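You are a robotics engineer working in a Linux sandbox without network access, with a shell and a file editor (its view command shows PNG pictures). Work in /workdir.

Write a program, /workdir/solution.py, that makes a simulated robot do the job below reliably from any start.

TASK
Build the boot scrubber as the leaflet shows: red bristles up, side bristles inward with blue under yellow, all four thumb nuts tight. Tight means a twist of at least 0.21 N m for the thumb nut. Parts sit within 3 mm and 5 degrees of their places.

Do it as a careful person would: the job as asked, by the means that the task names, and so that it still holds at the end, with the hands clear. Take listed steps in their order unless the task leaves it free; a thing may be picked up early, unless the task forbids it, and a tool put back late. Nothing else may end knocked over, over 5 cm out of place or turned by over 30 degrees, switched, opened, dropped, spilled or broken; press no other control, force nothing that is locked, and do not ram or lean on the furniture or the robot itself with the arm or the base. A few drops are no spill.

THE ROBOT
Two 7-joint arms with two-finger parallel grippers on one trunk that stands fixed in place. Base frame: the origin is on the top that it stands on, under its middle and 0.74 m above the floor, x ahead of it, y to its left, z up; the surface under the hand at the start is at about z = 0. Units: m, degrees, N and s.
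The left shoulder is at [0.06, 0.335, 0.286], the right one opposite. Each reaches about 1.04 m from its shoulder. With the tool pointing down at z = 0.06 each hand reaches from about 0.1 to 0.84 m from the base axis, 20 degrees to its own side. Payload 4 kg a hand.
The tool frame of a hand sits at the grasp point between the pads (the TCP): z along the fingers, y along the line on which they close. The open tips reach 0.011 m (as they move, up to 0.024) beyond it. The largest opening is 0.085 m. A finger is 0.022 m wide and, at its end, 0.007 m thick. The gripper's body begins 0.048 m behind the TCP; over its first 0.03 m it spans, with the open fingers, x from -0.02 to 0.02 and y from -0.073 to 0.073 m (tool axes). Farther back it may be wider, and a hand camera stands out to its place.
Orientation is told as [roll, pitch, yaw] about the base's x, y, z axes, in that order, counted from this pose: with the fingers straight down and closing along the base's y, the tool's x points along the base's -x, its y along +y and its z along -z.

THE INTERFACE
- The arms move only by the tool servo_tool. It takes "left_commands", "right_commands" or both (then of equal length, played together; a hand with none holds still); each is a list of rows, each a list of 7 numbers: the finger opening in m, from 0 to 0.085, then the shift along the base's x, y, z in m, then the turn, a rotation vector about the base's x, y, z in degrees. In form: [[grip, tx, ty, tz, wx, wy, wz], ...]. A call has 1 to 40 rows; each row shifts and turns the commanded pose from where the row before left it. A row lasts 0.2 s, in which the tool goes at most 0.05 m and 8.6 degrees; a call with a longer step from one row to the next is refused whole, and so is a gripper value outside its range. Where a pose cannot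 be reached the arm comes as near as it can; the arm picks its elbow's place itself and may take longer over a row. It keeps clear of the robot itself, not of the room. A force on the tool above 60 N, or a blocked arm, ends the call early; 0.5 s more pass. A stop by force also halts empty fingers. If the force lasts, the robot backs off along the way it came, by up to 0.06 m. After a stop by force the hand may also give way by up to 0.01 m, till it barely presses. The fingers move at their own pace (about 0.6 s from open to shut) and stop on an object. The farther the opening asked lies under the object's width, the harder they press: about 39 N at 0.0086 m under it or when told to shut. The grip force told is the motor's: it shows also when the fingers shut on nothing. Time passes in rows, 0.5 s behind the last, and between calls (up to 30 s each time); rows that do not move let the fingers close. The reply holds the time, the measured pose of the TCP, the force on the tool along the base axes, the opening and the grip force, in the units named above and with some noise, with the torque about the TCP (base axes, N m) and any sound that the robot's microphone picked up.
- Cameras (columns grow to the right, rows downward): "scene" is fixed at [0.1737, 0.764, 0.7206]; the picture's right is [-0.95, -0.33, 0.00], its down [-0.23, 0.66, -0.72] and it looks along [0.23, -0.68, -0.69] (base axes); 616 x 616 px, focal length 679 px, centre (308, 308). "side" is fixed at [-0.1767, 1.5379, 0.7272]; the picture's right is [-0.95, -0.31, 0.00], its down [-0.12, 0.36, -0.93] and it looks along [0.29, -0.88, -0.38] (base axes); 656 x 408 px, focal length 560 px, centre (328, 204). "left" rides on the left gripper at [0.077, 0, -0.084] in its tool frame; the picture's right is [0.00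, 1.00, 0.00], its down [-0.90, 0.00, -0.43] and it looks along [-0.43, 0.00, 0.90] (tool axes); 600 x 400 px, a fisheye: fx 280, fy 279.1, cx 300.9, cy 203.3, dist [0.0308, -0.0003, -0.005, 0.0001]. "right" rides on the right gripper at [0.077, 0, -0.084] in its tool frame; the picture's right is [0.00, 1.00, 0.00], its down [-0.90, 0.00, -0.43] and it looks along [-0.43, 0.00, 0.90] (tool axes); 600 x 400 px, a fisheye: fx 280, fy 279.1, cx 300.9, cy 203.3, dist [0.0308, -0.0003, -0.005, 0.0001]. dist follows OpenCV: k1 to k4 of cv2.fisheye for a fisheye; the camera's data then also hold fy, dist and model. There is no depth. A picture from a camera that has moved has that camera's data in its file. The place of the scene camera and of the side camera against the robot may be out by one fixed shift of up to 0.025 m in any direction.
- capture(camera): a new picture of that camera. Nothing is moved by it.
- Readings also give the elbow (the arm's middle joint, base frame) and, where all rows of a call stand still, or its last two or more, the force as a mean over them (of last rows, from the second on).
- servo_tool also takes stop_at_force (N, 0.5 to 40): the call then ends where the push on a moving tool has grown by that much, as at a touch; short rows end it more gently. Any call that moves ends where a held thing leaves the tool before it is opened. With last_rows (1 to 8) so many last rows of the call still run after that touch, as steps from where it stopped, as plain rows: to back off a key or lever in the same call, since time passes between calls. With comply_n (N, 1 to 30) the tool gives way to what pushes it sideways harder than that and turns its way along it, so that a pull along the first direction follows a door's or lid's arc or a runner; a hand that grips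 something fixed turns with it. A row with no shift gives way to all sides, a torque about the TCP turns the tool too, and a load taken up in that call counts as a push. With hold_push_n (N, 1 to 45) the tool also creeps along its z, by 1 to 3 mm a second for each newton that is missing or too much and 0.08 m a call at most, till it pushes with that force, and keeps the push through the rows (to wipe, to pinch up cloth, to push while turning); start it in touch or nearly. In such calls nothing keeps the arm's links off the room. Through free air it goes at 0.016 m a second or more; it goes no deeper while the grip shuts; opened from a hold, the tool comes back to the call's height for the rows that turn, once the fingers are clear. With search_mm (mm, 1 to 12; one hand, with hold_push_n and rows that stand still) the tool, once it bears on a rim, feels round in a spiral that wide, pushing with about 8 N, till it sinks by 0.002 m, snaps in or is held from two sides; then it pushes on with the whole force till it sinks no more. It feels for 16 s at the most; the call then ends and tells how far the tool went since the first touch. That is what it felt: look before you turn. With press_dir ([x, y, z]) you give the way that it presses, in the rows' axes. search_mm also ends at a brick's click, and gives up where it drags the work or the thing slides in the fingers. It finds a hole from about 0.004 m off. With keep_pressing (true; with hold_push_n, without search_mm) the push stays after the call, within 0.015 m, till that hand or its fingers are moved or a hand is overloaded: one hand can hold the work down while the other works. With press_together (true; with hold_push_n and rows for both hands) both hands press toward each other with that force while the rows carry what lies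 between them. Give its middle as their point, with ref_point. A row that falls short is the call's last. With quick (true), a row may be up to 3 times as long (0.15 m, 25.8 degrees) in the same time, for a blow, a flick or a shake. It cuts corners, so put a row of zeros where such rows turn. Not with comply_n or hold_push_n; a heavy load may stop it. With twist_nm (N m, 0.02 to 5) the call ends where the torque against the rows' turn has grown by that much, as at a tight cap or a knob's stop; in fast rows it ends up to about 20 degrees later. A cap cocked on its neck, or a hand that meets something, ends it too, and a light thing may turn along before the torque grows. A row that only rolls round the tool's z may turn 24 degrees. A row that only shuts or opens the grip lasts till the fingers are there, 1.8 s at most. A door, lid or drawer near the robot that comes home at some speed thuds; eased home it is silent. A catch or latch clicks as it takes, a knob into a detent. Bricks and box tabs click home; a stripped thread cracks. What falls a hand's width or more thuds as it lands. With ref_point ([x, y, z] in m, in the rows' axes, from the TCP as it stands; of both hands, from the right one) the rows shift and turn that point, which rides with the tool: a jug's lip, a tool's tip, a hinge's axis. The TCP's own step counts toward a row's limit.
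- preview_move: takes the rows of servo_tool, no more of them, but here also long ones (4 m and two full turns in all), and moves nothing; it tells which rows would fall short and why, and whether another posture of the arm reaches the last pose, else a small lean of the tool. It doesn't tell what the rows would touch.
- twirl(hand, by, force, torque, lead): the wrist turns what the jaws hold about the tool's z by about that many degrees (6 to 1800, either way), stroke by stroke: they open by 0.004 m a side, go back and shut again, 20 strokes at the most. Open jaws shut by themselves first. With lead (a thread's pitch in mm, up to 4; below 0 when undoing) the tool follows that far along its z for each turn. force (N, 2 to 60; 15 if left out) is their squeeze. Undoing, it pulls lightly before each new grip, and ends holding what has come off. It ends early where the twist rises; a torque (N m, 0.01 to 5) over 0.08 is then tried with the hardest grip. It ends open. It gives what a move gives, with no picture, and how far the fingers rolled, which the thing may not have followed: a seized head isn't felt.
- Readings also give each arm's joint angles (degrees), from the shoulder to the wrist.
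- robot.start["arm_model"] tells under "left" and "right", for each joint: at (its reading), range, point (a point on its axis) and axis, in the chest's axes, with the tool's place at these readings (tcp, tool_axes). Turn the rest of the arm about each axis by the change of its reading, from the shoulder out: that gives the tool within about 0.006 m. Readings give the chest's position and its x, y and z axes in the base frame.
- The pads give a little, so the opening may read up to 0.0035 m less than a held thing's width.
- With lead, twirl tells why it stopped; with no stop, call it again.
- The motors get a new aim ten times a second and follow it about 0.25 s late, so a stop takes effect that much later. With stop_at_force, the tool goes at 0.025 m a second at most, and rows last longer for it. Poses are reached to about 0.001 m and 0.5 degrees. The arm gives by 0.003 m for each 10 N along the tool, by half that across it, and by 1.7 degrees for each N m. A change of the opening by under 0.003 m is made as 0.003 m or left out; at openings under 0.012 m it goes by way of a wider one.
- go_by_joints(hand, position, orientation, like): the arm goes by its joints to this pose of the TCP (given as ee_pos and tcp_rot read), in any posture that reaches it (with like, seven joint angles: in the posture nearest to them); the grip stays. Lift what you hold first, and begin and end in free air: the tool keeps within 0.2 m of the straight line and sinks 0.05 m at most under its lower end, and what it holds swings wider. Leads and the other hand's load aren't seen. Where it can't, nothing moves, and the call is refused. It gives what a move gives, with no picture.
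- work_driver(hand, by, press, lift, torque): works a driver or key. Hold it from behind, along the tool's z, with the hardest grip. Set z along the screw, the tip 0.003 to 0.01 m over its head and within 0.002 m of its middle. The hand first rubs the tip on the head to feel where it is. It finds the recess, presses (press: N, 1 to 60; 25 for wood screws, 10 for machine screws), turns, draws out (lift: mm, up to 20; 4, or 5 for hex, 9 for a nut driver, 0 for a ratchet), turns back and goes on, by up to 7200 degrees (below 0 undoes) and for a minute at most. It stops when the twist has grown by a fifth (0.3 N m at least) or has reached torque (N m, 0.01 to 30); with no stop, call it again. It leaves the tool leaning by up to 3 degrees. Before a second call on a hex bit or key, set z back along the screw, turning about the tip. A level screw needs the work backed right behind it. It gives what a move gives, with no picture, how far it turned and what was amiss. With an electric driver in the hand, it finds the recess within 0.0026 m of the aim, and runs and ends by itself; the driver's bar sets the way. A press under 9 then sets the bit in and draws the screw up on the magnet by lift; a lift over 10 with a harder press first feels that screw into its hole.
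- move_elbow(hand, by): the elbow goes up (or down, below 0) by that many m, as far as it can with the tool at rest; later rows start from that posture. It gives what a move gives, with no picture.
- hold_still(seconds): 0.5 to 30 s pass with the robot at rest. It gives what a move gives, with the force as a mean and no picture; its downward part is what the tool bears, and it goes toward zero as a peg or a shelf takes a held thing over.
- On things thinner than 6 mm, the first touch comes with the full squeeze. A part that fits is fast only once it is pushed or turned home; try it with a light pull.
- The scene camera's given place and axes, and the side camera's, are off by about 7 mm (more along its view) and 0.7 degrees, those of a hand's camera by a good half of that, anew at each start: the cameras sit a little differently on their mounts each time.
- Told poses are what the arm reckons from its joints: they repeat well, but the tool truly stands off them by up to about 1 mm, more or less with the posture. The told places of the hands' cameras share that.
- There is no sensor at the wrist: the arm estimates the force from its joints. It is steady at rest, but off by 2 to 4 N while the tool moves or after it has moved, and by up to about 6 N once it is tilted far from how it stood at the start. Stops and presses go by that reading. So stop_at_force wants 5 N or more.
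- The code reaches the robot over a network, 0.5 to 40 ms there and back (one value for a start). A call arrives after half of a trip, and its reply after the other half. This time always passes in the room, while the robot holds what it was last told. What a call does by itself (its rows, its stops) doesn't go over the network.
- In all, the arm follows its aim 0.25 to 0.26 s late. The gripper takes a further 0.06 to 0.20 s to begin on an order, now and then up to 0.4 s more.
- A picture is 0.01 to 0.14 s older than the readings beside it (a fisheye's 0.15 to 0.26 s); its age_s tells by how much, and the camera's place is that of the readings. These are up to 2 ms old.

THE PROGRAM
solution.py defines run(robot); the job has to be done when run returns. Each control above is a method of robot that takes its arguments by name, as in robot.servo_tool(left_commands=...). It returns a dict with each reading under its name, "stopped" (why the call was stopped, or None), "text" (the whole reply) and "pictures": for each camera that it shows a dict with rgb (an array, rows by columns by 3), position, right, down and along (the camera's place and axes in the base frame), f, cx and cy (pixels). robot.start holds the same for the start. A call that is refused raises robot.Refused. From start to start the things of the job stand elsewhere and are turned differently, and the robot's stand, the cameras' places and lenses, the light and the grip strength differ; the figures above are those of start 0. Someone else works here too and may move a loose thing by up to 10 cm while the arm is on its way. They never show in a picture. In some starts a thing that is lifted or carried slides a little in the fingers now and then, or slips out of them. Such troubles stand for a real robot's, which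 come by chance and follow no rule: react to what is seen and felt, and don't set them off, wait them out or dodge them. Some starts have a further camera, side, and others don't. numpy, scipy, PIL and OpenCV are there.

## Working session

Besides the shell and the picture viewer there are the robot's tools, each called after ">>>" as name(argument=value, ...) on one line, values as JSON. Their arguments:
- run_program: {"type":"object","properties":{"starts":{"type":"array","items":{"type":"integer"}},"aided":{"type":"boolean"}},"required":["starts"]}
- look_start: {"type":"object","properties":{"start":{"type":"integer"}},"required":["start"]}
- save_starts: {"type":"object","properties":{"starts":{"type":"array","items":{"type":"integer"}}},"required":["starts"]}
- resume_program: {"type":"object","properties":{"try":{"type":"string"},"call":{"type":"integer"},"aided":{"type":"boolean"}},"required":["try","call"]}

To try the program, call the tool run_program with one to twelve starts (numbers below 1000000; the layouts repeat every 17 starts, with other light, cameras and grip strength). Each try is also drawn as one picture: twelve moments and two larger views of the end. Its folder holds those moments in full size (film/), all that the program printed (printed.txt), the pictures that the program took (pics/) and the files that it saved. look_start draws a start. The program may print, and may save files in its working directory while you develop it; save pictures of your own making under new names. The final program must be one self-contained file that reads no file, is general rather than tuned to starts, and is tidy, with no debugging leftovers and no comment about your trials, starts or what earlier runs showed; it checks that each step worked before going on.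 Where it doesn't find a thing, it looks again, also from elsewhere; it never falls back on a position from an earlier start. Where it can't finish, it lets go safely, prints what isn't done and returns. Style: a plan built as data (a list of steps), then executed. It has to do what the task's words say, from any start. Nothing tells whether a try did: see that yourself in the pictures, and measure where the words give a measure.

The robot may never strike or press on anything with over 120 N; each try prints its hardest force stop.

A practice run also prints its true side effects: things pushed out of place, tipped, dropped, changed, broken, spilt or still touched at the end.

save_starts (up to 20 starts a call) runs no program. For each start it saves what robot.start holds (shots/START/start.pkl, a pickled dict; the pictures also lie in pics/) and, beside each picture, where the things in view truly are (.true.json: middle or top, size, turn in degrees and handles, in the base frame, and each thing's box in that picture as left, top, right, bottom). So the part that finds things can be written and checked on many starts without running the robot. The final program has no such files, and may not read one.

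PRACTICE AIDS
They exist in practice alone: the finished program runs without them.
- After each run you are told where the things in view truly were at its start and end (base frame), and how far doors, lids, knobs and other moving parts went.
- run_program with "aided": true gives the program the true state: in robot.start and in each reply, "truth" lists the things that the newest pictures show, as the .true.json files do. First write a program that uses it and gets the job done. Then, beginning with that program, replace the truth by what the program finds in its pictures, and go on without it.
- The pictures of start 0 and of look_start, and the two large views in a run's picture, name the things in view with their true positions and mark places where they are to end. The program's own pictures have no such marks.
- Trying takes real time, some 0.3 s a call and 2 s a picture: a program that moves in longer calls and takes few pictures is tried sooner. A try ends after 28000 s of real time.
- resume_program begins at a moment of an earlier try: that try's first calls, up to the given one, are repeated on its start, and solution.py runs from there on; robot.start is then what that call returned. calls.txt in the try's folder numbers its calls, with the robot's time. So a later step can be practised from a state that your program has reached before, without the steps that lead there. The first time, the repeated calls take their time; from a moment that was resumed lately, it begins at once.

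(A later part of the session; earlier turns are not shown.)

>>> run_program(starts=[85,86,87,88,89,90,91,92,93,94,95,96], aided=true)

```text
start 85: the program ran to its end; ended at 298 s after 250 calls; force stops 0; side effects: none; picture: runs/022_start85/film.png
truly, at the start (base frame, m): boot scrubber base middle [0.302, 0.044, 0.071], turned -90.0 degrees; red bottom brush middle [0.411, 0.247, 0.02], turned -92.0 degrees; red bottom brush middle [0.429, -0.185, 0.02], turned -94.0 degrees; red bottom brush middle [0.5, 0.261, 0.02], turned -95.0 degrees; mud bar middle [0.487, -0.156, 0.022], turned -93.0 degrees; blue side brush middle [0.2, 0.216, 0.016], turned -87.0 degrees; yellow side brush middle [0.277, 0.313, 0.016], turned -88.0 degrees; clamp rail middle [0.214, 0.387, 0.006], turned -85.0 degrees; blue side brush middle [0.287, -0.136, 0.016], turned 82.0 degrees; yellow side brush middle [0.272, -0.228, 0.016], turned 92.0 degrees; clamp rail middle [0.252, -0.332, 0.006], turned -85.0 degrees; thumb nut middle [0.347, 0.23, 0.008], turned -129.0 degrees; thumb nut middle [0.453, 0.406, 0.008], turned -86.0 degrees; thumb nut middle [0.412, -0.279, 0.008], turned -76.0 degrees; thumb nut middle [0.548, -0.248, 0.008], turned -89.0 degrees; leaflet middle [0.626, 0.106, 0.14], turned -90.0 degrees
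truly, at the end (base frame, m): boot scrubber base middle [0.302, 0.044, 0.071], turned -90.0 degrees; red bottom brush middle [0.394, 0.043, 0.031], turned -90.0 degrees; red bottom brush middle [0.255, 0.045, 0.031], turned -90.0 degrees; red bottom brush middle [0.324, 0.044, 0.031], turned -90.0 degrees; mud bar middle [0.194, 0.044, 0.033], turned -91.0 degrees; blue side brush middle [0.2, 0.216, 0.016], turned -87.0 degrees; yellow side brush middle [0.277, 0.313, 0.016], turned -88.0 degrees; clamp rail middle [0.214, 0.387, 0.006], turned -85.0 degrees; blue side brush middle [0.287, -0.136, 0.016], turned 82.0 degrees; yellow side brush middle [0.272, -0.228, 0.016], turned 92.0 degrees; clamp rail middle [0.252, -0.332, 0.006], turned -85.0 degrees; thumb nut middle [0.347, 0.23, 0.008], turned -129.0 degrees; thumb nut middle [0.453, 0.406, 0.008], turned -86.0 degrees; thumb nut middle [0.412, -0.279, 0.008], turned -76.0 degrees; thumb nut middle [0.548, -0.248, 0.008], turned -89.0 degrees; leaflet middle [0.626, 0.106, 0.14], turned -90.0 degrees

start 86: the program ran to its end; ended at 409 s after 277 calls; force stops 0; side effects: none; picture: runs/022_start86/film.png
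truly, at the start (base frame, m): boot scrubber base middle [0.336, 0.007, 0.071], turned -88.0 degrees; red bottom brush middle [0.433, 0.201, 0.02], turned -99.0 degrees; red bottom brush middle [0.443, -0.213, 0.02], turned -91.0 degrees; red bottom brush middle [0.499, 0.214, 0.02], turned -93.0 degrees; mud bar middle [0.496, -0.226, 0.022], turned -96.0 degrees; blue side brush middle [0.288, 0.182, 0.016], turned -90.0 degrees; yellow side brush middle [0.238, 0.263, 0.016], turned -86.0 degrees; clamp rail middle [0.259, 0.353, 0.006], turned -93.0 degrees; blue side brush middle [0.256, -0.179, 0.016], turned 80.0 degrees; yellow side brush middle [0.235, -0.285, 0.016], turned 87.0 degrees; clamp rail middle [0.255, -0.377, 0.006], turned -93.0 degrees; thumb nut middle [0.379, 0.288, 0.008], turned -80.0 degrees; thumb nut middle [0.552, 0.327, 0.008], turned -99.0 degrees; thumb nut middle [0.399, -0.306, 0.008], turned -114.0 degrees; thumb nut middle [0.512, -0.345, 0.008], turned -119.0 degrees; leaflet middle [0.625, 0.048, 0.14], turned -91.0 degrees
truly, at the end (base frame, m): boot scrubber base middle [0.336, 0.007, 0.071], turned -88.0 degrees; red bottom brush middle [0.43, 0.011, 0.031], turned 92.0 degrees; red bottom brush middle [0.289, 0.006, 0.031], turned -88.0 degrees; red bottom brush middle [0.359, 0.009, 0.031], turned -87.0 degrees; mud bar middle [0.229, 0.003, 0.033], turned -87.0 degrees; blue side brush middle [0.288, 0.182, 0.016], turned -90.0 degrees; yellow side brush middle [0.238, 0.263, 0.016], turned -86.0 degrees; clamp rail middle [0.259, 0.353, 0.006], turned -93.0 degrees; blue side brush middle [0.256, -0.179, 0.016], turned 80.0 degrees; yellow side brush middle [0.235, -0.285, 0.016], turned 87.0 degrees; clamp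 rail middle [0.255, -0.377, 0.006], turned -93.0 degrees; thumb nut middle [0.379, 0.288, 0.008], turned -80.0 degrees; thumb nut middle [0.552, 0.327, 0.008], turned -99.0 degrees; thumb nut middle [0.399, -0.306, 0.008], turned -114.0 degrees; thumb nut middle [0.512, -0.345, 0.008], turned -119.0 degrees

start 87: the program ran to its end; ended at 964 s after 680 calls; force stops 0; side effects: none; picture: runs/022_start87/film.png
truly, at the start (base frame, m): boot scrubber base middle [0.314, 0.051, 0.071], turned -93.0 degrees; red bottom brush middle [0.376, 0.27, 0.02], turned -97.0 degrees; red bottom brush middle [0.36, -0.174, 0.02], turned -81.0 degrees; red bottom brush middle [0.449, 0.25, 0.02], turned -91.0 degrees; mud bar middle [0.428, -0.148, 0.022], turned -85.0 degrees; blue side brush middle [0.209, 0.229, 0.016], turned -93.0 degrees; yellow side brush middle [0.242, 0.32, 0.016], turned -87.0 degrees; clamp rail middle [0.174, 0.418, 0.006], turned -101.0 degrees; blue side brush middle [0.223, -0.12, 0.016], turned 89.0 degrees; yellow side brush middle [0.186, -0.201, 0.016], turned 92.0 degrees; clamp rail middle [0.244, -0.299, 0.006], turned -84.0 degrees; thumb nut middle [0.317, 0.413, 0.008], turned -113.0 degrees; thumb nut middle [0.473, 0.363, 0.008], turned -90.0 degrees; thumb nut middle [0.381, -0.282, 0.008], turned -73.0 degrees; thumb nut middle [0.497, -0.253, 0.008], turned -86.0 degrees; leaflet middle [0.569, -0.007, 0.14], turned -90.0 degrees
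truly, at the end (base frame, m): boot scrubber base middle [0.314, 0.051, 0.071], turned -93.0 degrees; red bottom brush middle [0.337, 0.05, 0.031], turned -93.0 degrees; red bottom brush middle [0.266, 0.054, 0.031], turned -93.0 degrees; red bottom brush middle [0.407, 0.046, 0.031], turned 87.0 degrees; mud bar middle [0.364, -0.185, 0.008], turned -135.0 degrees; blue side brush middle [0.209, 0.229, 0.016], turned -93.0 degrees; yellow side brush middle [0.242, 0.32, 0.016], turned -87.0 degrees; clamp rail middle [0.174, 0.418, 0.006], turned -101.0 degrees; blue side brush middle [0.222, -0.12, 0.016], turned 89.0 degrees; yellow side brush middle [0.186, -0.201, 0.016], turned 92.0 degrees; clamp rail middle [0.244, -0.299, 0.006], turned -84.0 degrees; thumb nut middle [0.317, 0.413, 0.008], turned -113.0 degrees; thumb nut middle [0.473, 0.363, 0.008], turned -90.0 degrees; thumb nut middle [0.381, -0.282, 0.008], turned -73.0 degrees; thumb nut middle [0.497, -0.253, 0.008], turned -86.0 degrees

start 88: the program ran to its end; ended at 515 s after 335 calls; force stops 0; side effects: none; picture: runs/022_start88/film.png
truly, at the start (base frame, m): boot scrubber base middle [0.333, 0.003, 0.071], turned -91.0 degrees; red bottom brush middle [0.416, 0.205, 0.02], turned -77.0 degrees; red bottom brush middle [0.427, -0.188, 0.02], turned -96.0 degrees; red bottom brush middle [0.489, 0.2, 0.02], turned -89.0 degrees; mud bar middle [0.494, -0.201, 0.022], turned -96.0 degrees; blue side brush middle [0.252, 0.176, 0.016], turned -84.0 degrees; yellow side brush middle [0.273, 0.285, 0.016], turned -82.0 degrees; clamp rail middle [0.378, 0.374, 0.006], turned -93.0 degrees; blue side brush middle [0.269, -0.187, 0.016], turned 85.0 degrees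; yellow side brush middle [0.269, -0.278, 0.016], turned 95.0 degrees; clamp rail middle [0.225, -0.348, 0.006], turned -87.0 degrees; thumb nut middle [0.402, 0.291, 0.008], turned -90.0 degrees; thumb nut middle [0.545, 0.301, 0.008], turned -77.0 degrees; thumb nut middle [0.406, -0.34, 0.008], turned -121.0 degrees; thumb nut middle [0.551, -0.316, 0.008], turned -72.0 degrees; leaflet middle [0.624, -0.036, 0.14], turned -91.0 degrees
truly, at the end (base frame, m): boot scrubber base middle [0.333, 0.003, 0.071], turned -91.0 degrees; red bottom brush middle [0.426, 0.001, 0.031], turned -91.0 degrees; red bottom brush middle [0.286, 0.003, 0.031], turned -90.0 degrees; red bottom brush middle [0.355, 0.002, 0.031], turned -91.0 degrees; mud bar middle [0.225, 0.004, 0.033], turned -91.0 degrees; blue side brush middle [0.252, 0.176, 0.016], turned -84.0 degrees; yellow side brush middle [0.273, 0.285, 0.016], turned -82.0 degrees; clamp rail middle [0.378, 0.374, 0.006], turned -93.0 degrees; blue side brush middle [0.269, -0.187, 0.016], turned 85.0 degrees; yellow side brush middle [0.269, -0.278, 0.016], turned 95.0 degrees; clamp rail middle [0.225, -0.348, 0.006], turned -87.0 degrees; thumb nut middle [0.402, 0.291, 0.008], turned -90.0 degrees; thumb nut middle [0.545, 0.301, 0.008], turned -77.0 degrees; thumb nut middle [0.406, -0.34, 0.008], turned -121.0 degrees; thumb nut middle [0.551, -0.316, 0.008], turned -72.0 degrees

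start 89: the program ran to its end; ended at 421 s after 268 calls; force stops 0; side effects: none; picture: runs/022_start89/film.png
truly, at the start (base frame, m): boot scrubber base middle [0.304, 0.051, 0.071], turned -85.0 degrees; red bottom brush middle [0.389, 0.254, 0.02], turned -92.0 degrees; red bottom brush middle [0.375, -0.16, 0.02], turned -90.0 degrees; red bottom brush middle [0.447, 0.25, 0.02], turned -90.0 degrees; mud bar middle [0.433, -0.161, 0.022], turned -90.0 degrees; blue side brush middle [0.172, 0.232, 0.016], turned -94.0 degrees; yellow side brush middle [0.235, 0.318, 0.016], turned -86.0 degrees; clamp rail middle [0.197, 0.395, 0.006], turned -84.0 degrees; blue side brush middle [0.182, -0.138, 0.016], turned 94.0 degrees; yellow side brush middle [0.239, -0.231, 0.016], turned 85.0 degrees; clamp rail middle [0.302, -0.322, 0.006], turned -91.0 degrees; thumb nut middle [0.38, 0.371, 0.008], turned -57.0 degrees; thumb nut middle [0.5, 0.36, 0.008], turned -116.0 degrees; thumb nut middle [0.382, -0.246, 0.008], turned -95.0 degrees; thumb nut middle [0.564, -0.225, 0.008], turned -67.0 degrees; leaflet middle [0.574, 0.042, 0.14], turned -92.0 degrees
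truly, at the end (base frame, m): boot scrubber base middle [0.304, 0.051, 0.071], turned -85.0 degrees; red bottom brush middle [0.257, 0.047, 0.031], turned -86.0 degrees; red bottom brush middle [0.397, 0.058, 0.031], turned -85.0 degrees; red bottom brush middle [0.327, 0.054, 0.031], turned -85.0 degrees; mud bar middle [0.196, 0.043, 0.033], turned -86.0 degrees; blue side brush middle [0.172, 0.232, 0.016], turned -94.0 degrees; yellow side brush middle [0.235, 0.318, 0.016], turned -86.0 degrees; clamp rail middle [0.197, 0.395, 0.006], turned -84.0 degrees; blue side brush middle [0.182, -0.138, 0.016], turned 94.0 degrees; yellow side brush middle [0.239, -0.231, 0.016], turned 85.0 degrees; clamp rail middle [0.302, -0.322, 0.006], turned -91.0 degrees; thumb nut middle [0.38, 0.371, 0.008], turned -57.0 degrees; thumb nut middle [0.5, 0.36, 0.008], turned -116.0 degrees; thumb nut middle [0.382, -0.246, 0.008], turned -95.0 degrees; thumb nut middle [0.564, -0.225, 0.008], turned -67.0 degrees

start 90: the program ran to its end; ended at 449 s after 308 calls; force stops 0; side effects: none; picture: runs/022_start90/film.png
truly, at the start (base frame, m): boot scrubber base middle [0.315, 0.044, 0.071], turned -94.0 degrees; red bottom brush middle [0.424, 0.244, 0.02], turned -88.0 degrees; red bottom brush middle [0.413, -0.177, 0.02], turned -95.0 degrees; red bottom brush middle [0.504, 0.232, 0.02], turned -86.0 degrees; mud bar middle [0.499, -0.179, 0.022], turned -85.0 degrees; blue side brush middle [0.282, 0.219, 0.016], turned -93.0 degrees; yellow side brush middle [0.227, 0.3, 0.016], turned -97.0 degrees; clamp rail middle [0.272, 0.383, 0.006], turned -79.0 degrees; blue side brush middle [0.236, -0.148, 0.016], turned 90.0 degrees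; yellow side brush middle [0.241, -0.246, 0.016], turned 88.0 degrees; clamp rail middle [0.242, -0.32, 0.006], turned -85.0 degrees; thumb nut middle [0.401, 0.355, 0.008], turned -91.0 degrees; thumb nut middle [0.569, 0.365, 0.008], turned -123.0 degrees; thumb nut middle [0.394, -0.322, 0.008], turned -69.0 degrees; thumb nut middle [0.483, -0.277, 0.008], turned -61.0 degrees; leaflet middle [0.627, 0.051, 0.14], turned -90.0 degrees
truly, at the end (base frame, m): boot scrubber base middle [0.315, 0.044, 0.071], turned -94.0 degrees; red bottom brush middle [0.408, 0.037, 0.031], turned -94.0 degrees; red bottom brush middle [0.337, 0.043, 0.031], turned -94.0 degrees; red bottom brush middle [0.268, 0.047, 0.031], turned -94.0 degrees; mud bar middle [0.207, 0.052, 0.033], turned -94.0 degrees; blue side brush middle [0.282, 0.219, 0.016], turned -93.0 degrees; yellow side brush middle [0.227, 0.3, 0.016], turned -97.0 degrees; clamp rail middle [0.272, 0.383, 0.006], turned -79.0 degrees; blue side brush middle [0.236, -0.148, 0.016], turned 90.0 degrees; yellow side brush middle [0.241, -0.246, 0.016], turned 88.0 degrees; clamp rail middle [0.242, -0.32, 0.006], turned -85.0 degrees; thumb nut middle [0.401, 0.355, 0.008], turned -91.0 degrees; thumb nut middle [0.569, 0.365, 0.008], turned -123.0 degrees; thumb nut middle [0.394, -0.322, 0.008], turned -69.0 degrees; thumb nut middle [0.483, -0.277, 0.008], turned -61.0 degrees

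start 91: the program ran to its end; ended at 344 s after 252 calls; force stops 0; side effects: none; picture: runs/022_start91/film.png
truly, at the start (base frame, m): boot scrubber base middle [0.294, 0.044, 0.071], turned -97.0 degrees; red bottom brush middle [0.382, 0.275, 0.02], turned -88.0 degrees; red bottom brush middle [0.375, -0.16, 0.02], turned -90.0 degrees; red bottom brush middle [0.441, 0.266, 0.02], turned -89.0 degrees; mud bar middle [0.432, -0.168, 0.022], turned -85.0 degrees; blue side brush middle [0.215, 0.227, 0.016], turned -89.0 degrees; yellow side brush middle [0.226, 0.315, 0.016], turned -81.0 degrees; clamp rail middle [0.223, 0.424, 0.006], turned -66.0 degrees; blue side brush middle [0.242, -0.146, 0.016], turned 92.0 degrees; yellow side brush middle [0.203, -0.239, 0.016], turned 86.0 degrees; clamp rail middle [0.231, -0.332, 0.006], turned -101.0 degrees; thumb nut middle [0.37, 0.367, 0.008], turned -67.0 degrees; thumb nut middle [0.505, 0.324, 0.008], turned -80.0 degrees; thumb nut middle [0.354, -0.262, 0.008], turned -103.0 degrees; thumb nut middle [0.414, -0.274, 0.008], turned -87.0 degrees; leaflet middle [0.572, 0.003, 0.14], turned -91.0 degrees
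truly, at the end (base frame, m): boot scrubber base middle [0.294, 0.044, 0.071], turned -97.0 degrees; red bottom brush middle [0.316, 0.041, 0.031], turned -97.0 degrees; red bottom brush middle [0.386, 0.032, 0.031], turned -97.0 degrees; red bottom brush middle [0.247, 0.05, 0.031], turned -97.0 degrees; mud bar middle [0.186, 0.057, 0.033], turned -97.0 degrees; blue side brush middle [0.215, 0.227, 0.016], turned -89.0 degrees; yellow side brush middle [0.226, 0.315, 0.016], turned -81.0 degrees; clamp rail middle [0.223, 0.424, 0.006], turned -66.0 degrees; blue side brush middle [0.242, -0.146, 0.016], turned 92.0 degrees; yellow side brush middle [0.203, -0.239, 0.016], turned 86.0 degrees; clamp rail middle [0.231, -0.332, 0.006], turned -101.0 degrees; thumb nut middle [0.37, 0.367, 0.008], turned -67.0 degrees; thumb nut middle [0.505, 0.324, 0.008], turned -80.0 degrees; thumb nut middle [0.354, -0.262, 0.008], turned -103.0 degrees; thumb nut middle [0.414, -0.274, 0.008], turned -87.0 degrees

start 92: the program ran to its end; ended at 954 s after 509 calls; force stops 0; side effects: none; picture: runs/022_start92/film.png
truly, at the start (base frame, m): boot scrubber base middle [0.27, 0.046, 0.071], turned -83.0 degrees; red bottom brush middle [0.387, 0.251, 0.02], turned -86.0 degrees; red bottom brush middle [0.396, -0.164, 0.02], turned -91.0 degrees; red bottom brush middle [0.454, 0.264, 0.02], turned -87.0 degrees; mud bar middle [0.449, -0.18, 0.022], turned -84.0 degrees; blue side brush middle [0.234, 0.231, 0.016], turned -86.0 degrees; yellow side brush middle [0.243, 0.327, 0.016], turned -91.0 degrees; clamp rail middle [0.212, 0.42, 0.006], turned -112.0 degrees; blue side brush middle [0.23, -0.134, 0.016], turned 90.0 degrees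; yellow side brush middle [0.235, -0.233, 0.016], turned 96.0 degrees; clamp rail middle [0.336, -0.338, 0.006], turned -90.0 degrees; thumb nut middle [0.381, 0.364, 0.008], turned -102.0 degrees; thumb nut middle [0.443, 0.404, 0.008], turned -115.0 degrees; thumb nut middle [0.365, -0.254, 0.008], turned -77.0 degrees; thumb nut middle [0.505, -0.239, 0.008], turned -85.0 degrees; leaflet middle [0.574, 0.045, 0.14], turned -90.0 degrees
truly, at the end (base frame, m): boot scrubber base middle [0.27, 0.046, 0.071], turned -83.0 degrees; red bottom brush middle [0.362, 0.057, 0.031], turned -83.0 degrees; red bottom brush middle [0.292, 0.05, 0.031], turned -83.0 degrees; red bottom brush middle [0.223, 0.041, 0.031], turned -83.0 degrees; mud bar middle [0.162, 0.034, 0.033], turned 97.0 degrees; blue side brush middle [0.234, 0.231, 0.016], turned -86.0 degrees; yellow side brush middle [0.243, 0.327, 0.016], turned -91.0 degrees; clamp rail middle [0.212, 0.42, 0.006], turned -112.0 degrees; blue side brush middle [0.23, -0.135, 0.016], turned 89.0 degrees; yellow side brush middle [0.235, -0.233, 0.016], turned 96.0 degrees; clamp rail middle [0.336, -0.338, 0.006], turned -90.0 degrees; thumb nut middle [0.381, 0.364, 0.008], turned -102.0 degrees; thumb nut middle [0.443, 0.404, 0.008], turned -115.0 degrees; thumb nut middle [0.365, -0.254, 0.008], turned -77.0 degrees; thumb nut middle [0.505, -0.239, 0.008], turned -85.0 degrees

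start 93: the program ran to its end; ended at 553 s after 358 calls; force stops 0; side effects: none; picture: runs/022_start93/film.png
truly, at the start (base frame, m): boot scrubber base middle [0.236, 0.038, 0.071], turned -85.0 degrees; red bottom brush middle [0.388, 0.239, 0.02], turned -87.0 degrees; red bottom brush middle [0.372, -0.179, 0.02], turned -98.0 degrees; red bottom brush middle [0.447, 0.25, 0.02], turned -90.0 degrees; mud bar middle [0.435, -0.112, 0.022], turned -81.0 degrees; blue side brush middle [0.246, 0.218, 0.016], turned -84.0 degrees; yellow side brush middle [0.226, 0.34, 0.016], turned -84.0 degrees; clamp rail middle [0.354, 0.421, 0.006], turned -94.0 degrees; blue side brush middle [0.201, -0.141, 0.016], turned 91.0 degrees; yellow side brush middle [0.209, -0.239, 0.016], turned 80.0 degrees; clamp rail middle [0.222, -0.317, 0.006], turned -93.0 degrees; thumb nut middle [0.381, 0.358, 0.008], turned -72.0 degrees; thumb nut middle [0.438, 0.335, 0.008], turned -75.0 degrees; thumb nut middle [0.364, -0.286, 0.008], turned -111.0 degrees; thumb nut middle [0.459, -0.288, 0.008], turned -62.0 degrees; leaflet middle [0.572, 0.013, 0.14], turned -91.0 degrees
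truly, at the end (base frame, m): boot scrubber base middle [0.236, 0.038, 0.071], turned -85.0 degrees; red bottom brush middle [0.259, 0.04, 0.031], turned -85.0 degrees; red bottom brush middle [0.329, 0.046, 0.031], turned -85.0 degrees; red bottom brush middle [0.189, 0.034, 0.031], turned 94.0 degrees; mud bar middle [0.128, 0.029, 0.033], turned 94.0 degrees; blue side brush middle [0.246, 0.218, 0.016], turned -84.0 degrees; yellow side brush middle [0.226, 0.34, 0.016], turned -84.0 degrees; clamp rail middle [0.354, 0.421, 0.006], turned -94.0 degrees; blue side brush middle [0.2, -0.147, 0.016], turned 87.0 degrees; yellow side brush middle [0.209, -0.239, 0.016], turned 80.0 degrees; clamp rail middle [0.222, -0.317, 0.006], turned -93.0 degrees; thumb nut middle [0.381, 0.358, 0.008], turned -72.0 degrees; thumb nut middle [0.438, 0.335, 0.008], turned -75.0 degrees; thumb nut middle [0.364, -0.286, 0.008], turned -111.0 degrees; thumb nut middle [0.459, -0.288, 0.008], turned -62.0 degrees

start 94: the program ran to its end; ended at 517 s after 325 calls; force stops 0; side effects: none; picture: runs/022_start94/film.png
truly, at the start (base frame, m): boot scrubber base middle [0.292, 0.045, 0.071], turned -87.0 degrees; red bottom brush middle [0.38, 0.245, 0.02], turned -94.0 degrees; red bottom brush middle [0.366, -0.158, 0.02], turned -78.0 degrees; red bottom brush middle [0.441, 0.247, 0.02], turned -88.0 degrees; mud bar middle [0.442, -0.177, 0.022], turned -95.0 degrees; blue side brush middle [0.205, 0.227, 0.016], turned -90.0 degrees; yellow side brush middle [0.218, 0.351, 0.016], turned -88.0 degrees; clamp rail middle [0.318, 0.429, 0.006], turned -82.0 degrees; blue side brush middle [0.221, -0.142, 0.016], turned 85.0 degrees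; yellow side brush middle [0.21, -0.253, 0.016], turned 93.0 degrees; clamp rail middle [0.305, -0.343, 0.006], turned -88.0 degrees; thumb nut middle [0.355, 0.347, 0.008], turned -73.0 degrees; thumb nut middle [0.543, 0.312, 0.008], turned -74.0 degrees; thumb nut middle [0.372, -0.278, 0.008], turned -102.0 degrees; thumb nut middle [0.5, -0.282, 0.008], turned -114.0 degrees; leaflet middle [0.569, 0.024, 0.14], turned -91.0 degrees
truly, at the end (base frame, m): boot scrubber base middle [0.292, 0.045, 0.071], turned -87.0 degrees; red bottom brush middle [0.315, 0.046, 0.031], turned 93.0 degrees; red bottom brush middle [0.385, 0.051, 0.031], turned -87.0 degrees; red bottom brush middle [0.245, 0.043, 0.031], turned -87.0 degrees; mud bar middle [0.184, 0.04, 0.033], turned -87.0 degrees; blue side brush middle [0.205, 0.227, 0.016], turned -90.0 degrees; yellow side brush middle [0.218, 0.351, 0.016], turned -88.0 degrees; clamp rail middle [0.318, 0.429, 0.006], turned -82.0 degrees; blue side brush middle [0.221, -0.142, 0.016], turned 85.0 degrees; yellow side brush middle [0.21, -0.253, 0.016], turned 93.0 degrees; clamp rail middle [0.305, -0.343, 0.006], turned -88.0 degrees; thumb nut middle [0.355, 0.347, 0.008], turned -73.0 degrees; thumb nut middle [0.543, 0.312, 0.008], turned -74.0 degrees; thumb nut middle [0.372, -0.278, 0.008], turned -102.0 degrees; thumb nut middle [0.5, -0.282, 0.008], turned -114.0 degrees

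start 95: the program ran to its end; ended at 362 s after 273 calls; force stops 0; side effects: none; picture: runs/022_start95/film.png
truly, at the start (base frame, m): boot scrubber base middle [0.327, 0.042, 0.071], turned -96.0 degrees; red bottom brush middle [0.395, 0.248, 0.02], turned -100.0 degrees; red bottom brush middle [0.435, -0.173, 0.02], turned -86.0 degrees; red bottom brush middle [0.474, 0.254, 0.02], turned -99.0 degrees; mud bar middle [0.493, -0.165, 0.022], turned -86.0 degrees; blue side brush middle [0.231, 0.233, 0.016], turned -86.0 degrees; yellow side brush middle [0.245, 0.345, 0.016], turned -86.0 degrees; clamp rail middle [0.332, 0.424, 0.006], turned -88.0 degrees; blue side brush middle [0.28, -0.134, 0.016], turned 90.0 degrees; yellow side brush middle [0.273, -0.221, 0.016], turned 83.0 degrees; clamp rail middle [0.395, -0.325, 0.006], turned -94.0 degrees; thumb nut middle [0.422, 0.352, 0.008], turned -73.0 degrees; thumb nut middle [0.54, 0.371, 0.008], turned -76.0 degrees; thumb nut middle [0.4, -0.272, 0.008], turned -96.0 degrees; thumb nut middle [0.467, -0.257, 0.008], turned -96.0 degrees; leaflet middle [0.62, -0.038, 0.14], turned -89.0 degrees
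truly, at the end (base frame, m): boot scrubber base middle [0.327, 0.042, 0.071], turned -96.0 degrees; red bottom brush middle [0.42, 0.033, 0.031], turned -96.0 degrees; red bottom brush middle [0.28, 0.047, 0.031], turned -96.0 degrees; red bottom brush middle [0.35, 0.039, 0.031], turned -96.0 degrees; mud bar middle [0.22, 0.052, 0.033], turned -96.0 degrees; blue side brush middle [0.231, 0.233, 0.016], turned -86.0 degrees; yellow side brush middle [0.245, 0.345, 0.016], turned -86.0 degrees; clamp rail middle [0.332, 0.424, 0.006], turned -88.0 degrees; blue side brush middle [0.28, -0.134, 0.016], turned 90.0 degrees; yellow side brush middle [0.273, -0.221, 0.016], turned 83.0 degrees; clamp rail middle [0.395, -0.325, 0.006], turned -94.0 degrees; thumb nut middle [0.422, 0.352, 0.008], turned -73.0 degrees; thumb nut middle [0.54, 0.371, 0.008], turned -76.0 degrees; thumb nut middle [0.4, -0.272, 0.008], turned -96.0 degrees; thumb nut middle [0.467, -0.257, 0.008], turned -96.0 degrees

start 96: the program ran to its end; ended at 316 s after 249 calls; force stops 0; side effects: none; picture: runs/022_start96/film.png
truly, at the start (base frame, m): boot scrubber base middle [0.303, 0.041, 0.071], turned -94.0 degrees; red bottom brush middle [0.428, 0.271, 0.02], turned -96.0 degrees; red bottom brush middle [0.44, -0.173, 0.02], turned -91.0 degrees; red bottom brush middle [0.503, 0.241, 0.02], turned -78.0 degrees; mud bar middle [0.501, -0.108, 0.022], turned -100.0 degrees; blue side brush middle [0.254, 0.236, 0.016], turned -89.0 degrees; yellow side brush middle [0.293, 0.316, 0.016], turned -84.0 degrees; clamp rail middle [0.207, 0.389, 0.006], turned -93.0 degrees; blue side brush middle [0.255, -0.138, 0.016], turned 85.0 degrees;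 yellow side brush middle [0.259, -0.219, 0.016], turned 87.0 degrees; clamp rail middle [0.229, -0.308, 0.006], turned -92.0 degrees; thumb nut middle [0.405, 0.393, 0.008], turned -91.0 degrees; thumb nut middle [0.514, 0.345, 0.008], turned -99.0 degrees; thumb nut middle [0.428, -0.272, 0.008], turned -57.0 degrees; thumb nut middle [0.454, -0.331, 0.008], turned -88.0 degrees; leaflet middle [0.631, 0.016, 0.14], turned -90.0 degrees
truly, at the end (base frame, m): boot scrubber base middle [0.303, 0.041, 0.071], turned -94.0 degrees; red bottom brush middle [0.326, 0.039, 0.031], turned -94.0 degrees; red bottom brush middle [0.256, 0.045, 0.031], turned -94.0 degrees; red bottom brush middle [0.396, 0.034, 0.031], turned -94.0 degrees; mud bar middle [0.196, 0.049, 0.033], turned 86.0 degrees; blue side brush middle [0.254, 0.236, 0.016], turned -89.0 degrees; yellow side brush middle [0.293, 0.316, 0.016], turned -84.0 degrees; clamp rail middle [0.207, 0.389, 0.006], turned -93.0 degrees; blue side brush middle [0.255, -0.138, 0.016], turned 85.0 degrees; yellow side brush middle [0.259, -0.219, 0.016], turned 87.0 degrees; clamp rail middle [0.229, -0.308, 0.006], turned -92.0 degrees; thumb nut middle [0.405, 0.393, 0.008], turned -91.0 degrees; thumb nut middle [0.514, 0.345, 0.008], turned -99.0 degrees; thumb nut middle [0.428, -0.272, 0.008], turned -57.0 degrees; thumb nut middle [0.454, -0.331, 0.008], turned -88.0 degrees
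```

```bash
cd /workdir; python3 dev/dsum.py runs/022_start* | cut -c1-210; awk '/STEP fit the mud bar/,/END/' runs/022_start87/log.txt | grep -v "refit\|feel" | cut -c1-190 | sed 's/  */ /g' | head -60
```

```text
== runs/022_start85
OK   the mud bar        200 D | v34-36 ['[ 431 -131 -0] m0.86 err [-0.1 -0.6 -0.2] tilt 0/0'] T [([0.431, -0.13, 0.022], -114.0, 0)]
== runs/022_start86
OK   red brush 1, brist  slip | v17-19 ['[432 203 -0] m0.91 err [-0.8 1.2 -0.5] tilt 0/0'] T [([0.433, 0.202, 0.02], -97.0, 0)]
OK   the mud bar        200 D | v37-39 ['[ 371 -114 8] m0.82 err [0.6 0.2 0.8] tilt 8/8'] T [([0.37, -0.117, 0.029], -96.0, 8)]
== runs/022_start87
OK   red brush 1, brist 195 D | v17-19 ['[435 204 0] m0.81 err [-0.7 -0.8 -4.4] tilt 0/5'] T [([0.436, 0.205, 0.024], -90.0, 5)]
FAIL the mud bar        200 D laid laid laid laid PULL laid laid laid laid PULL moved PULL laid laid laid | v37-39 ['[299 -86 21] m0.83 err [ 0.3 -0.3 1.4] tilt 100/100'] T [([0.317, -0.074, 0.016], -60.0, 100)
== runs/022_start88
OK   red brush 2, brist  unseated | 
OK   the mud bar        201 D laid PULL | v36-38 [] T [([0.36, -0.126, 0.015], -84.0, 103)]
== runs/022_start89
OK   red brush 2, brist  moved | v22-24 ['[328 253 0] m0.78 err [ 0.4 0.9 -0.3] tilt 0/0'] T [([0.328, 0.252, 0.02], -98.0, 0)]
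OK   the mud bar        200 D | v37-39 ['[ 364 -105 4] m0.82 err [-1.3 -1.3 -0.8] tilt 5/5'] T [([0.365, -0.106, 0.027], -104.0, 5)]
== runs/022_start90
OK   the mud bar        201 moved D | v32-34 ['[ 442 -166 0] m0.71 err [-0.9 -1.5 0.2] tilt 0/0'] T [([0.443, -0.164, 0.022], -84.0, 0)]
== runs/022_start91
OK   the mud bar        200 D | v33-35 ['[ 422 -158 -0] m0.71 err [-0.1 -0.1 -0.2] tilt 0/0'] T [([0.422, -0.158, 0.022], -86.0, 0)]
== runs/022_start92
OK   red brush 1, brist  slip nolift moved | v17-19 [] T [([0.37, 0.139, 0.037], -83.0, 12)]
OK   red brush 3, brist  slip | v45-47 ['[455 163 -0] m0.74 err [ 0.8 -0.4 -0.6] tilt 0/0'] T [([0.454, 0.163, 0.02], -88.0, 0)]
OK   the mud bar        199 D slip moved moved moved PULL | v55-57 ['[ 395 -120 -0] m0.69 err [-1.1 -0.5 -0.2] tilt 0/0'] T [([0.396, -0.12, 0.022], -72.0, 0)]
== runs/022_start93
OK   red brush 2, brist  unseen | v23-25 ['[260 38 14] m0.83 err [-0.2 -1 2.8] tilt 4/0'] T [([0.259, 0.039, 0.031], -86.0, 0)]
OK   red brush 3, brist  slip moved | v33-35 ['[370 201 0] m0.83 err [-1.1 -1.2 -4.3] tilt 0/5'] T [([0.371, 0.202, 0.024], -110.0, 5)]
OK   the mud bar        200 D PULL | v49-51 ['[ 331 -119 19] m0.79 err [-0.2 -0.1 0.7] tilt 103/104'] T [([0.352, -0.116, 0.013], 96.0, 104)]
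== runs/022_start94
OK   red brush 1, brist  moved | v17-19 ['[ 357 -189 0] m0.87 err [ 0.3 0.1 -0.4] tilt 0/0'] T [([0.357, -0.189, 0.02], -79.0, 0)]
OK   the mud bar        201 D laid PULL | v37-39 ['[192 31 30] m0.86 err [ 0.3 -0.4 -0.6] tilt 104/105'] T [([0.171, 0.025, 0.025], -73.0, 105)]
== runs/022_start95
OK   red brush 1, brist 195 D | v17-19 ['[398 242 0] m0.90 err [ 0.6 0.6 -0.5] tilt 0/0'] T [([0.397, 0.241, 0.02], -100.0, 0)]
OK   the mud bar        119 D | v37-39 ['[219 53 14] m0.71 err [-0.1 -0.2 2.7] tilt 0/0'] T [([0.219, 0.053, 0.033], -96.0, 0)]
== runs/022_start96
OK   the mud bar        200 D | v34-36 ['[ 379 -142 -0] m0.82 err [ 1.2 -0 -0 ] tilt 0/0'] T [([0.378, -0.142, 0.022], -98.0, 0)]
[485 35 t255.4] STEP fit the mud bar
[485 35 t255.4] move right [ 428. -149. 0.] yaw 95 rest (0, 0, 0) grasp [ 0. 0. 39.] lean 0/0 op 30 goal [206. 57. 11.] eff 0.7 0.2 room 20.0 6.2
[518 35 t278.0] DROP mud bar row 7/16 [272.1 -5.6 200.1]
fit the mud bar: dropped on purpose
[722 99 t292.8] recognise mud bar T v37-39 ['[299. -86. 21.] m0.83 err [ 0.3 -0.3 1.4] tilt 100/100'] TRUE [([0.317, -0.074, 0.016], -60.0, 100)]
[722 99 t292.8] roll mud bar [299. -86. 21.] None
[726 101 t292.8] move right [299. -86. 21.] yaw -98 rest (104, 0, 0) grasp [27. 31. 4.] lean 12/15 op 32 goal [ 348. -168. 12.] eff 1.9 1.6 room 11.3 20.0
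fit the mud bar: the mud bar had to be laid down for a better grip
[833 108 t364.0] recognise mud bar T v42-44 ['[ 350. -168. 14.] m0.90 err [-0.5 -0.5 0.8] tilt 104/104'] TRUE [([0.366, -0.182, 0.008], -133.0, 104)]
[833 108 t364.0] roll mud bar [ 350. -168. 14.] None
[834 109 t364.0] move right [ 350. -168. 14.] yaw -133 rest (104, 0, 0) grasp [ 0. 29. 4.] lean 14/0 op 32 goal [ 348. -168. 12.] eff 1.7 0.2 room 20.0 20.0
fit the mud bar: the mud bar had to be laid down for a better grip
[930 118 t408.6] recognise mud bar T v47-49 ['[ 350. -169. 14.] m0.90 err [ 0.1 -0.3 0.7] tilt 104/104'] TRUE [([0.365, -0.184, 0.008], -135.0, 104)]
[930 118 t408.6] roll mud bar [ 350. -169. 14.] None
[931 119 t408.6] move right [ 350. -169. 14.] yaw -135 rest (104, 0, 0) grasp [12. 29. 4.] lean 14/0 op 32 goal [ 348. -168. 12.] eff 1.7 0.2 room 20.0 20.0
fit the mud bar: the mud bar had to be laid down for a better grip
[997 126 t454.5] recognise mud bar T v52-54 ['[ 349. -170. 14.] m0.84 err [-0.1 -0. 0.7] tilt 104/104'] TRUE [([0.364, -0.185, 0.008], -135.0, 104)]
[997 126 t454.5] roll mud bar [ 349. -170. 14.] None
[997 126 t454.5] move right [ 349. -170. 14.] yaw -135 rest (104, 0, 0) grasp [-12. 29. 4.] lean 14/0 op 32 goal [ 348. -168. 12.] eff 1.7 0.2 room 20.0 20.0
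fit the mud bar: the mud bar had to be laid down for a better grip
[1065 137 t498.1] recognise mud bar T v57-59 ['[ 350. -169. 14.] m0.87 err [-0.1 -0.2 0.7] tilt 104/104'] TRUE [([0.365, -0.184, 0.008], -135.0, 104)]
[1065 137 t498.1] roll mud bar [ 350. -169. 14.] None
[1074 147 t498.1] pull mud bar [ 350. -169. 14.] ('right', array([19., 7.]), 'lean 0')
[1095 147 t526.5] drag None [(array([ 379.9, -161.8, 48.5]), [-2.2, 1.0, 15.3])]
fit the mud bar: the mud bar had to be pulled to where it can be taken
[1114 149 t544.3] move right [ 369. -162. 14.] yaw -135 rest (104, 0, 0) grasp [ 0. 29. 4.] lean 14/0 op 32 goal [ 348. -168. 12.] eff 1.7 0.2 room 20.0 20.0
fit the mud bar: the mud bar had to be laid down for a better grip
[1171 160 t581.6] recognise mud bar T v65-67 ['[ 352. -169. 14.] m0.84 err [-0.3 0.2 0.6] tilt 104/104'] TRUE [([0.367, -0.184, 0.008], -135.0, 104)]
[1171 160 t581.6] roll mud bar [ 352. -169. 14.] None
[1172 161 t581.6] move right [ 352. -169. 14.] yaw -135 rest (104, 0, 0) grasp [12. 29. 4.] lean 14/0 op 32 goal [ 348. -168. 12.] eff 1.7 0.2 room 20.0 20.0
fit the mud bar: the mud bar had to be laid down for a better grip
[1223 162 t629.2] roll mud bar [ 352. -172. 13.] None
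[1224 163 t629.2] move right [ 352. -172. 13.] yaw 64 rest (104, 0, 0) grasp [-12. 29. 4.] lean 0/0 op 32 goal [ 348. -168. 12.] eff 0.2 0.2 room 20.0 20.0
fit the mud bar: the mud bar had to be laid down for a better grip
[1276 172 t666.8] recognise mud bar T v75-77 ['[ 350. -170. 14.] m0.84 err [ 0.1 -0.6 0.8] tilt 104/104'] TRUE [([0.365, -0.184, 0.008], -135.0, 104)]
[1276 172 t666.8] roll mud bar [ 350. -170. 14.] None
[1277 173 t666.8] move right [ 350. -170. 14.] yaw -135 rest (104, 0, 0) grasp [24. 29. 4.] lean 14/0 op 32 goal [ 348. -168. 12.] eff 1.7 0.1 room 20.0 20.0
fit the mud bar: the mud bar had to be laid down for a better grip
[1327 180 t713.3] recognise mud bar T v80-82 ['[ 350. -170. 14.] m0.88 err [-0.2 0.2 0.6] tilt 104/104'] TRUE [([0.365, -0.185, 0.008], -134.0, 104)]
[1327 180 t713.3] roll mud bar [ 350. -170. 14.] None
[1336 189 t713.3] pull mud bar [ 350. -170. 14.] ('right', array([19., -7.]), 'lean 0')
[1367 189 t738.5] drag None [(array([ 370.2, -177.3, 48.4]), [-4.3, 2.2, 14.7])]
fit the mud bar: the mud bar had to be pulled to where it can be taken
[1392 191 t755.4] move right [ 367. -175. 14.] yaw -135 rest (104, 0, 0) grasp [ 0. 29. 4.] lean 14/0 op 32 goal [ 348. -168. 12.] eff 1.7 0.2 room 20.0 20.0
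fit the mud bar: the mud bar is no longer where it was
[1434 198 t781.4] recognise mud bar T v88-90 ['[ 368. -176. 14.] m0.81 err [-0.1 -0.8 0.6] tilt 104/104'] TRUE [([0.383, -0.19, 0.008], -135.0, 104)]
[1434 198 t781.4] roll mud bar [ 368. -176. 14.] ('right', array([-39., 38.]))
[1450 198 t798.1] drag None [(array([ 333.7, -141.8, 26.5]), [-0.8, -1.4, 1.3])]
fit the mud bar: the mud bar had to be pulled to where it can be taken
[1475 205 t816.7] recognise mud bar T v91-93 ['[ 376. -184. 14.] m0.91 err [-0.6 -0.2 0.5] tilt 104/104'] TRUE [([0.392, -0.198, 0.008], -133.0, 104)]
[1475 206 t816.7] move right [ 376. -184. 14.] yaw -133 rest (104, 0, 0) grasp [ 0. 29. 4.] lean 14/0 op 32 goal [ 348. -168. 12.] eff 1.7 0.2 room 20.0 20.0
fit the mud bar: the mud bar had to be laid down for a better grip
[1533 215 t861.1] recognise mud bar T v96-98 ['[ 350. -170. 14.] m0.87 err [-0.3 -0.3 0.6] tilt 104/104'] TRUE [([0.365, -0.185, 0.008], -135.0, 104)]
[1533 215 t861.1] roll mud bar [ 350. -170. 14.] None
[1534 216 t861.1] move right [ 350. -170. 14.] yaw -135 rest (104, 0, 0) grasp [12. 29. 4.] lean 14/0 op 32 goal [ 348. -168. 12.] eff 1.7 0.2 room 20.0 20.0
fit the mud bar: the mud bar had to be laid down for a better grip
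[1608 251 t907.2] recognise mud bar T v101-103 ['[ 350. -171. 16.] m0.85 err [-0.2 -0.9 1.6] tilt 107/104'] TRUE [([0.365, -0.185, 0.008], -135.0, 104)]
[1608 251 t907.2] roll mud bar [ 350. -171. 16.] None
[1608 251 t907.2] move right [ 350. -171. 16.] yaw -136 rest (104, 0, 0) grasp [-12. 29. 4.] lean 17/0 op 32 goal [ 348. -168. 12.] eff 2.0 0.2 room 20.0 20.0
fit the mud bar: the mud bar had to be laid down for a better grip
```

```bash
cd /workdir && for s in 87 88 92 93 94; do echo == $s; grep -A5 "roll mud bar.*array" runs/022_start$s/log.txt | cut -c1-190 | sed 's/  */ /g'; done; awk '/STEP fit the mud bar/,/END/' runs/022_start92/log.txt | cut -c1-190 | sed 's/  */ /g' | sed -n 12,40p
```

```text
== 87
[1434 198 t781.4] roll mud bar [ 368. -176. 14.] ('right', array([-39., 38.]))
[1447 198 t798.1] feel hit [-0.1 0.9 7.9] F [1. 1.4 1.5] w 0.0 
[1450 198 t798.1] drag None [(array([ 333.7, -141.8, 26.5]), [-0.8, -1.4, 1.3])]
fit the mud bar: the mud bar had to be pulled to where it can be taken
[1469 199 t816.7] refit mud bar v93 m 0.21 sup 0/3 d 28.3 err [-77. 38.7 0.7] tilt 104/104
[1475 205 t816.7] recognise mud bar T v91-93 ['[ 376. -184. 14.] m0.91 err [-0.6 -0.2 0.5] tilt 104/104'] TRUE [([0.392, -0.198, 0.008], -133.0, 104)]
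== 88
[885 162 t385.5] roll mud bar [ 421. -204. 14.] ('right', array([-39., 39.]))
[933 162 t424.9] feel hit [-0.6 -0.6 7.7] F [-1.9 1.1 2.1] w 0.0 
[939 162 t424.9] drag None [(array([ 391.8, -172.5, 23.7]), [4.6, -9.6, 16.6])]
fit the mud bar: the mud bar had to be pulled to where it can be taken
[970 163 t444.1] refit mud bar v49 m 0.42 sup 1/3 d 4.2 err [-20.8 18.1 -12.8] tilt 101/0
[1026 200 t444.1] recognise mud bar T v47-49 ['[ 415. -197. -0.] m0.71 err [ 0.4 -1.2 -0.2] tilt 0/0'] TRUE [([0.415, -0.196, 0.022], -134.0, 0)]
== 92
== 93
[1009 177 t419.8] roll mud bar [ 331. -119. 19.] ('left', array([-55., -7.]))
[1049 177 t460.1] feel hit [ 0.5 -0.9 8.6] F [-1.7 -1. 2.1] w 0.0 
[1054 177 t460.1] drag None [(array([ 289.9, -126.1, 24. ]), [5.3, 1.4, 13.2])]
fit the mud bar: the mud bar had to be pulled to where it can be taken
[1081 178 t481.6] refit mud bar v54 m 0.28 sup 0/3 d 10.3 err [-31.9 -15.1 -12.4] tilt 103/5
[1127 224 t481.6] recognise mud bar T v52-54 ['[ 329. -119. 5.] m0.63 err [-0.6 -0.6 1.1] tilt 5/5'] TRUE [([0.33, -0.12, 0.026], 91.0, 5)]
== 94
[837 120 t383.1] roll mud bar [ 386. -200. 14.] ('right', array([-39., -39.]))
[880 120 t423.6] feel hit [-0.1 -0.2 8.4] F [ 0.1 -1.8 1.7] w 0.0 
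[886 120 t423.6] drag None [(array([ 354.2, -233.9, 24.1]), [1.7, -2.1, -1.1])]
fit the mud bar: the mud bar had to be pulled to where it can be taken
[915 121 t441.4] refit mud bar v47 m 0.41 sup 0/3 d 1.4 err [-15.4 -14.1 -13.6] tilt 104/0
[983 169 t441.4] recognise mud bar T v45-47 ['[ 379. -208. 1.] m0.66 err [-0.7 0.3 1.3] tilt 2/0'] TRUE [([0.379, -0.209, 0.022], 132.0, 0)]
[1255 278 t592.0] MOVE from [ 399.1 -130.5 65.1] y109 [ 46.3 33.6 22.6 115.9 -22.3 34.7 -79.7] to [161.3 46. 78.1] y-83 l0 got [252.7 -22.8 198.9] y-148 [ 59.1 14.7 1.8 111.1 
fit the mud bar: the right arm didn't get to its goal (stopped in row 17 (right hand): the held thing left the tool; the commanded pose is now the measured one)
[1318 324 t607.1] recognise mud bar T v60-62 [] TRUE [([0.278, -0.031, 0.022], 7.0, 85)]
[1395 372 t647.8] recognise mud bar T v63-65 ['[281. -53. 20.] m0.80 err [ 0. -0.5 0.8] tilt 84/85'] TRUE [([0.278, -0.031, 0.022], 7.0, 85)]
[1395 372 t647.8] roll mud bar [281. -53. 20.] None
[1397 373 t647.8] move right [281. -53. 20.] yaw 18 rest (104, 0, 0) grasp [-21. 31. 4.] lean 15/15 op 32 goal [ 416. -164. 12.] eff 2.0 1.7 room 7.3 20.0
[1431 374 t681.1] refit mud bar v66 m 0.70 sup 1/1 d 1.9 err [-1.3 0.9 0.8] tilt 84/85
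[1437 374 t685.6] refit mud bar v67 m 0.40 sup 0/0 d 2.6 err [1.6 2. 0.8] tilt 84/85
fit the mud bar: the mud bar is no longer where it was
[1500 417 t700.7] recognise mud bar T v68-70 ['[281. -54. 22.] m0.68 err [-0.2 -0.7 0.7] tilt 87/85'] TRUE [([0.278, -0.031, 0.022], 7.0, 85)]
[1500 417 t700.7] roll mud bar [281. -54. 22.] None
[1502 419 t700.7] move left [281. -54. 22.] yaw 11 rest (104, 0, 0) grasp [-21. 31. 4.] lean 15/15 op 32 goal [ 384. -164. 12.] eff 2.3 2.6 room 8.2 20.0
[1533 419 t741.0] refit mud bar v71 m 0.80 sup 1/1 d 0.9 err [-1. -0.9 0.7] tilt 87/85
[1539 419 t745.4] refit mud bar v72 m 0.30 sup 0/0 d 1.2 err [-2.3 -1. 0.7] tilt 87/85
fit the mud bar: the mud bar is no longer where it was
[1598 461 t761.0] recognise mud bar T v73-75 ['[281. -52. 19.] m0.71 err [-0.1 0.8 -0.5] tilt 85/85'] TRUE [([0.278, -0.031, 0.022], 7.0, 85)]
[1598 461 t761.0] roll mud bar [281. -52. 19.] None
[1600 463 t761.0] move left [281. -52. 19.] yaw 174 rest (104, 0, 0) grasp [21. 31. 4.] lean 15/15 op 32 goal [ 416. -132. 12.] eff 2.6 2.4 room 5.8 20.0
[1621 463 t796.1] refit mud bar v76 m 0.97 sup 1/1 d 1.0 err [-0.1 -0.2 -0.5] tilt 85/85
[1626 464 t800.5] refit mud bar v77 m 0.00 sup 0/0 d 0.0 err [-0.1 -0.2 -0.5] tilt 85/85
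fit the mud bar: the mud bar is no longer where it was
[1694 519 t815.2] recognise mud bar T v78-80 ['[281. -53. 19.] m0.84 err [ 0.2 0.1 -0.7] tilt 85/85'] TRUE [([0.278, -0.031, 0.022], 7.0, 85)]
[1694 519 t815.2] roll mud bar [281. -53. 19.] None
[1700 524 t815.2] pull mud bar [281. -53. 19.] ('left', array([ 9., -49.]), 'lean 0')
[1721 524 t854.7] feel hit [ 0.7 -0.4 8. ] F [-0.9 1.2 0.7] w 0.0 
[1724 524 t854.7] drag None [(array([289.6, -95.5, 24.1]), [-3.2, 11.2, 17.3])]
fit the mud bar: the mud bar had to be pulled to where it can be taken
[1740 525 t874.0] refit mud bar v83 m 0.28 sup 0/3 d 9.0 err [ 6.1 -34.7 -8.7] tilt 85/0
[1788 573 t874.0] recognise mud bar T v81-83 ['[281. -54. 7.] m0.76 err [ 0.3 0.5 -0.7] tilt 1/0'] TRUE [([0.281, -0.054, 0.03], 9.0, 0)]
```

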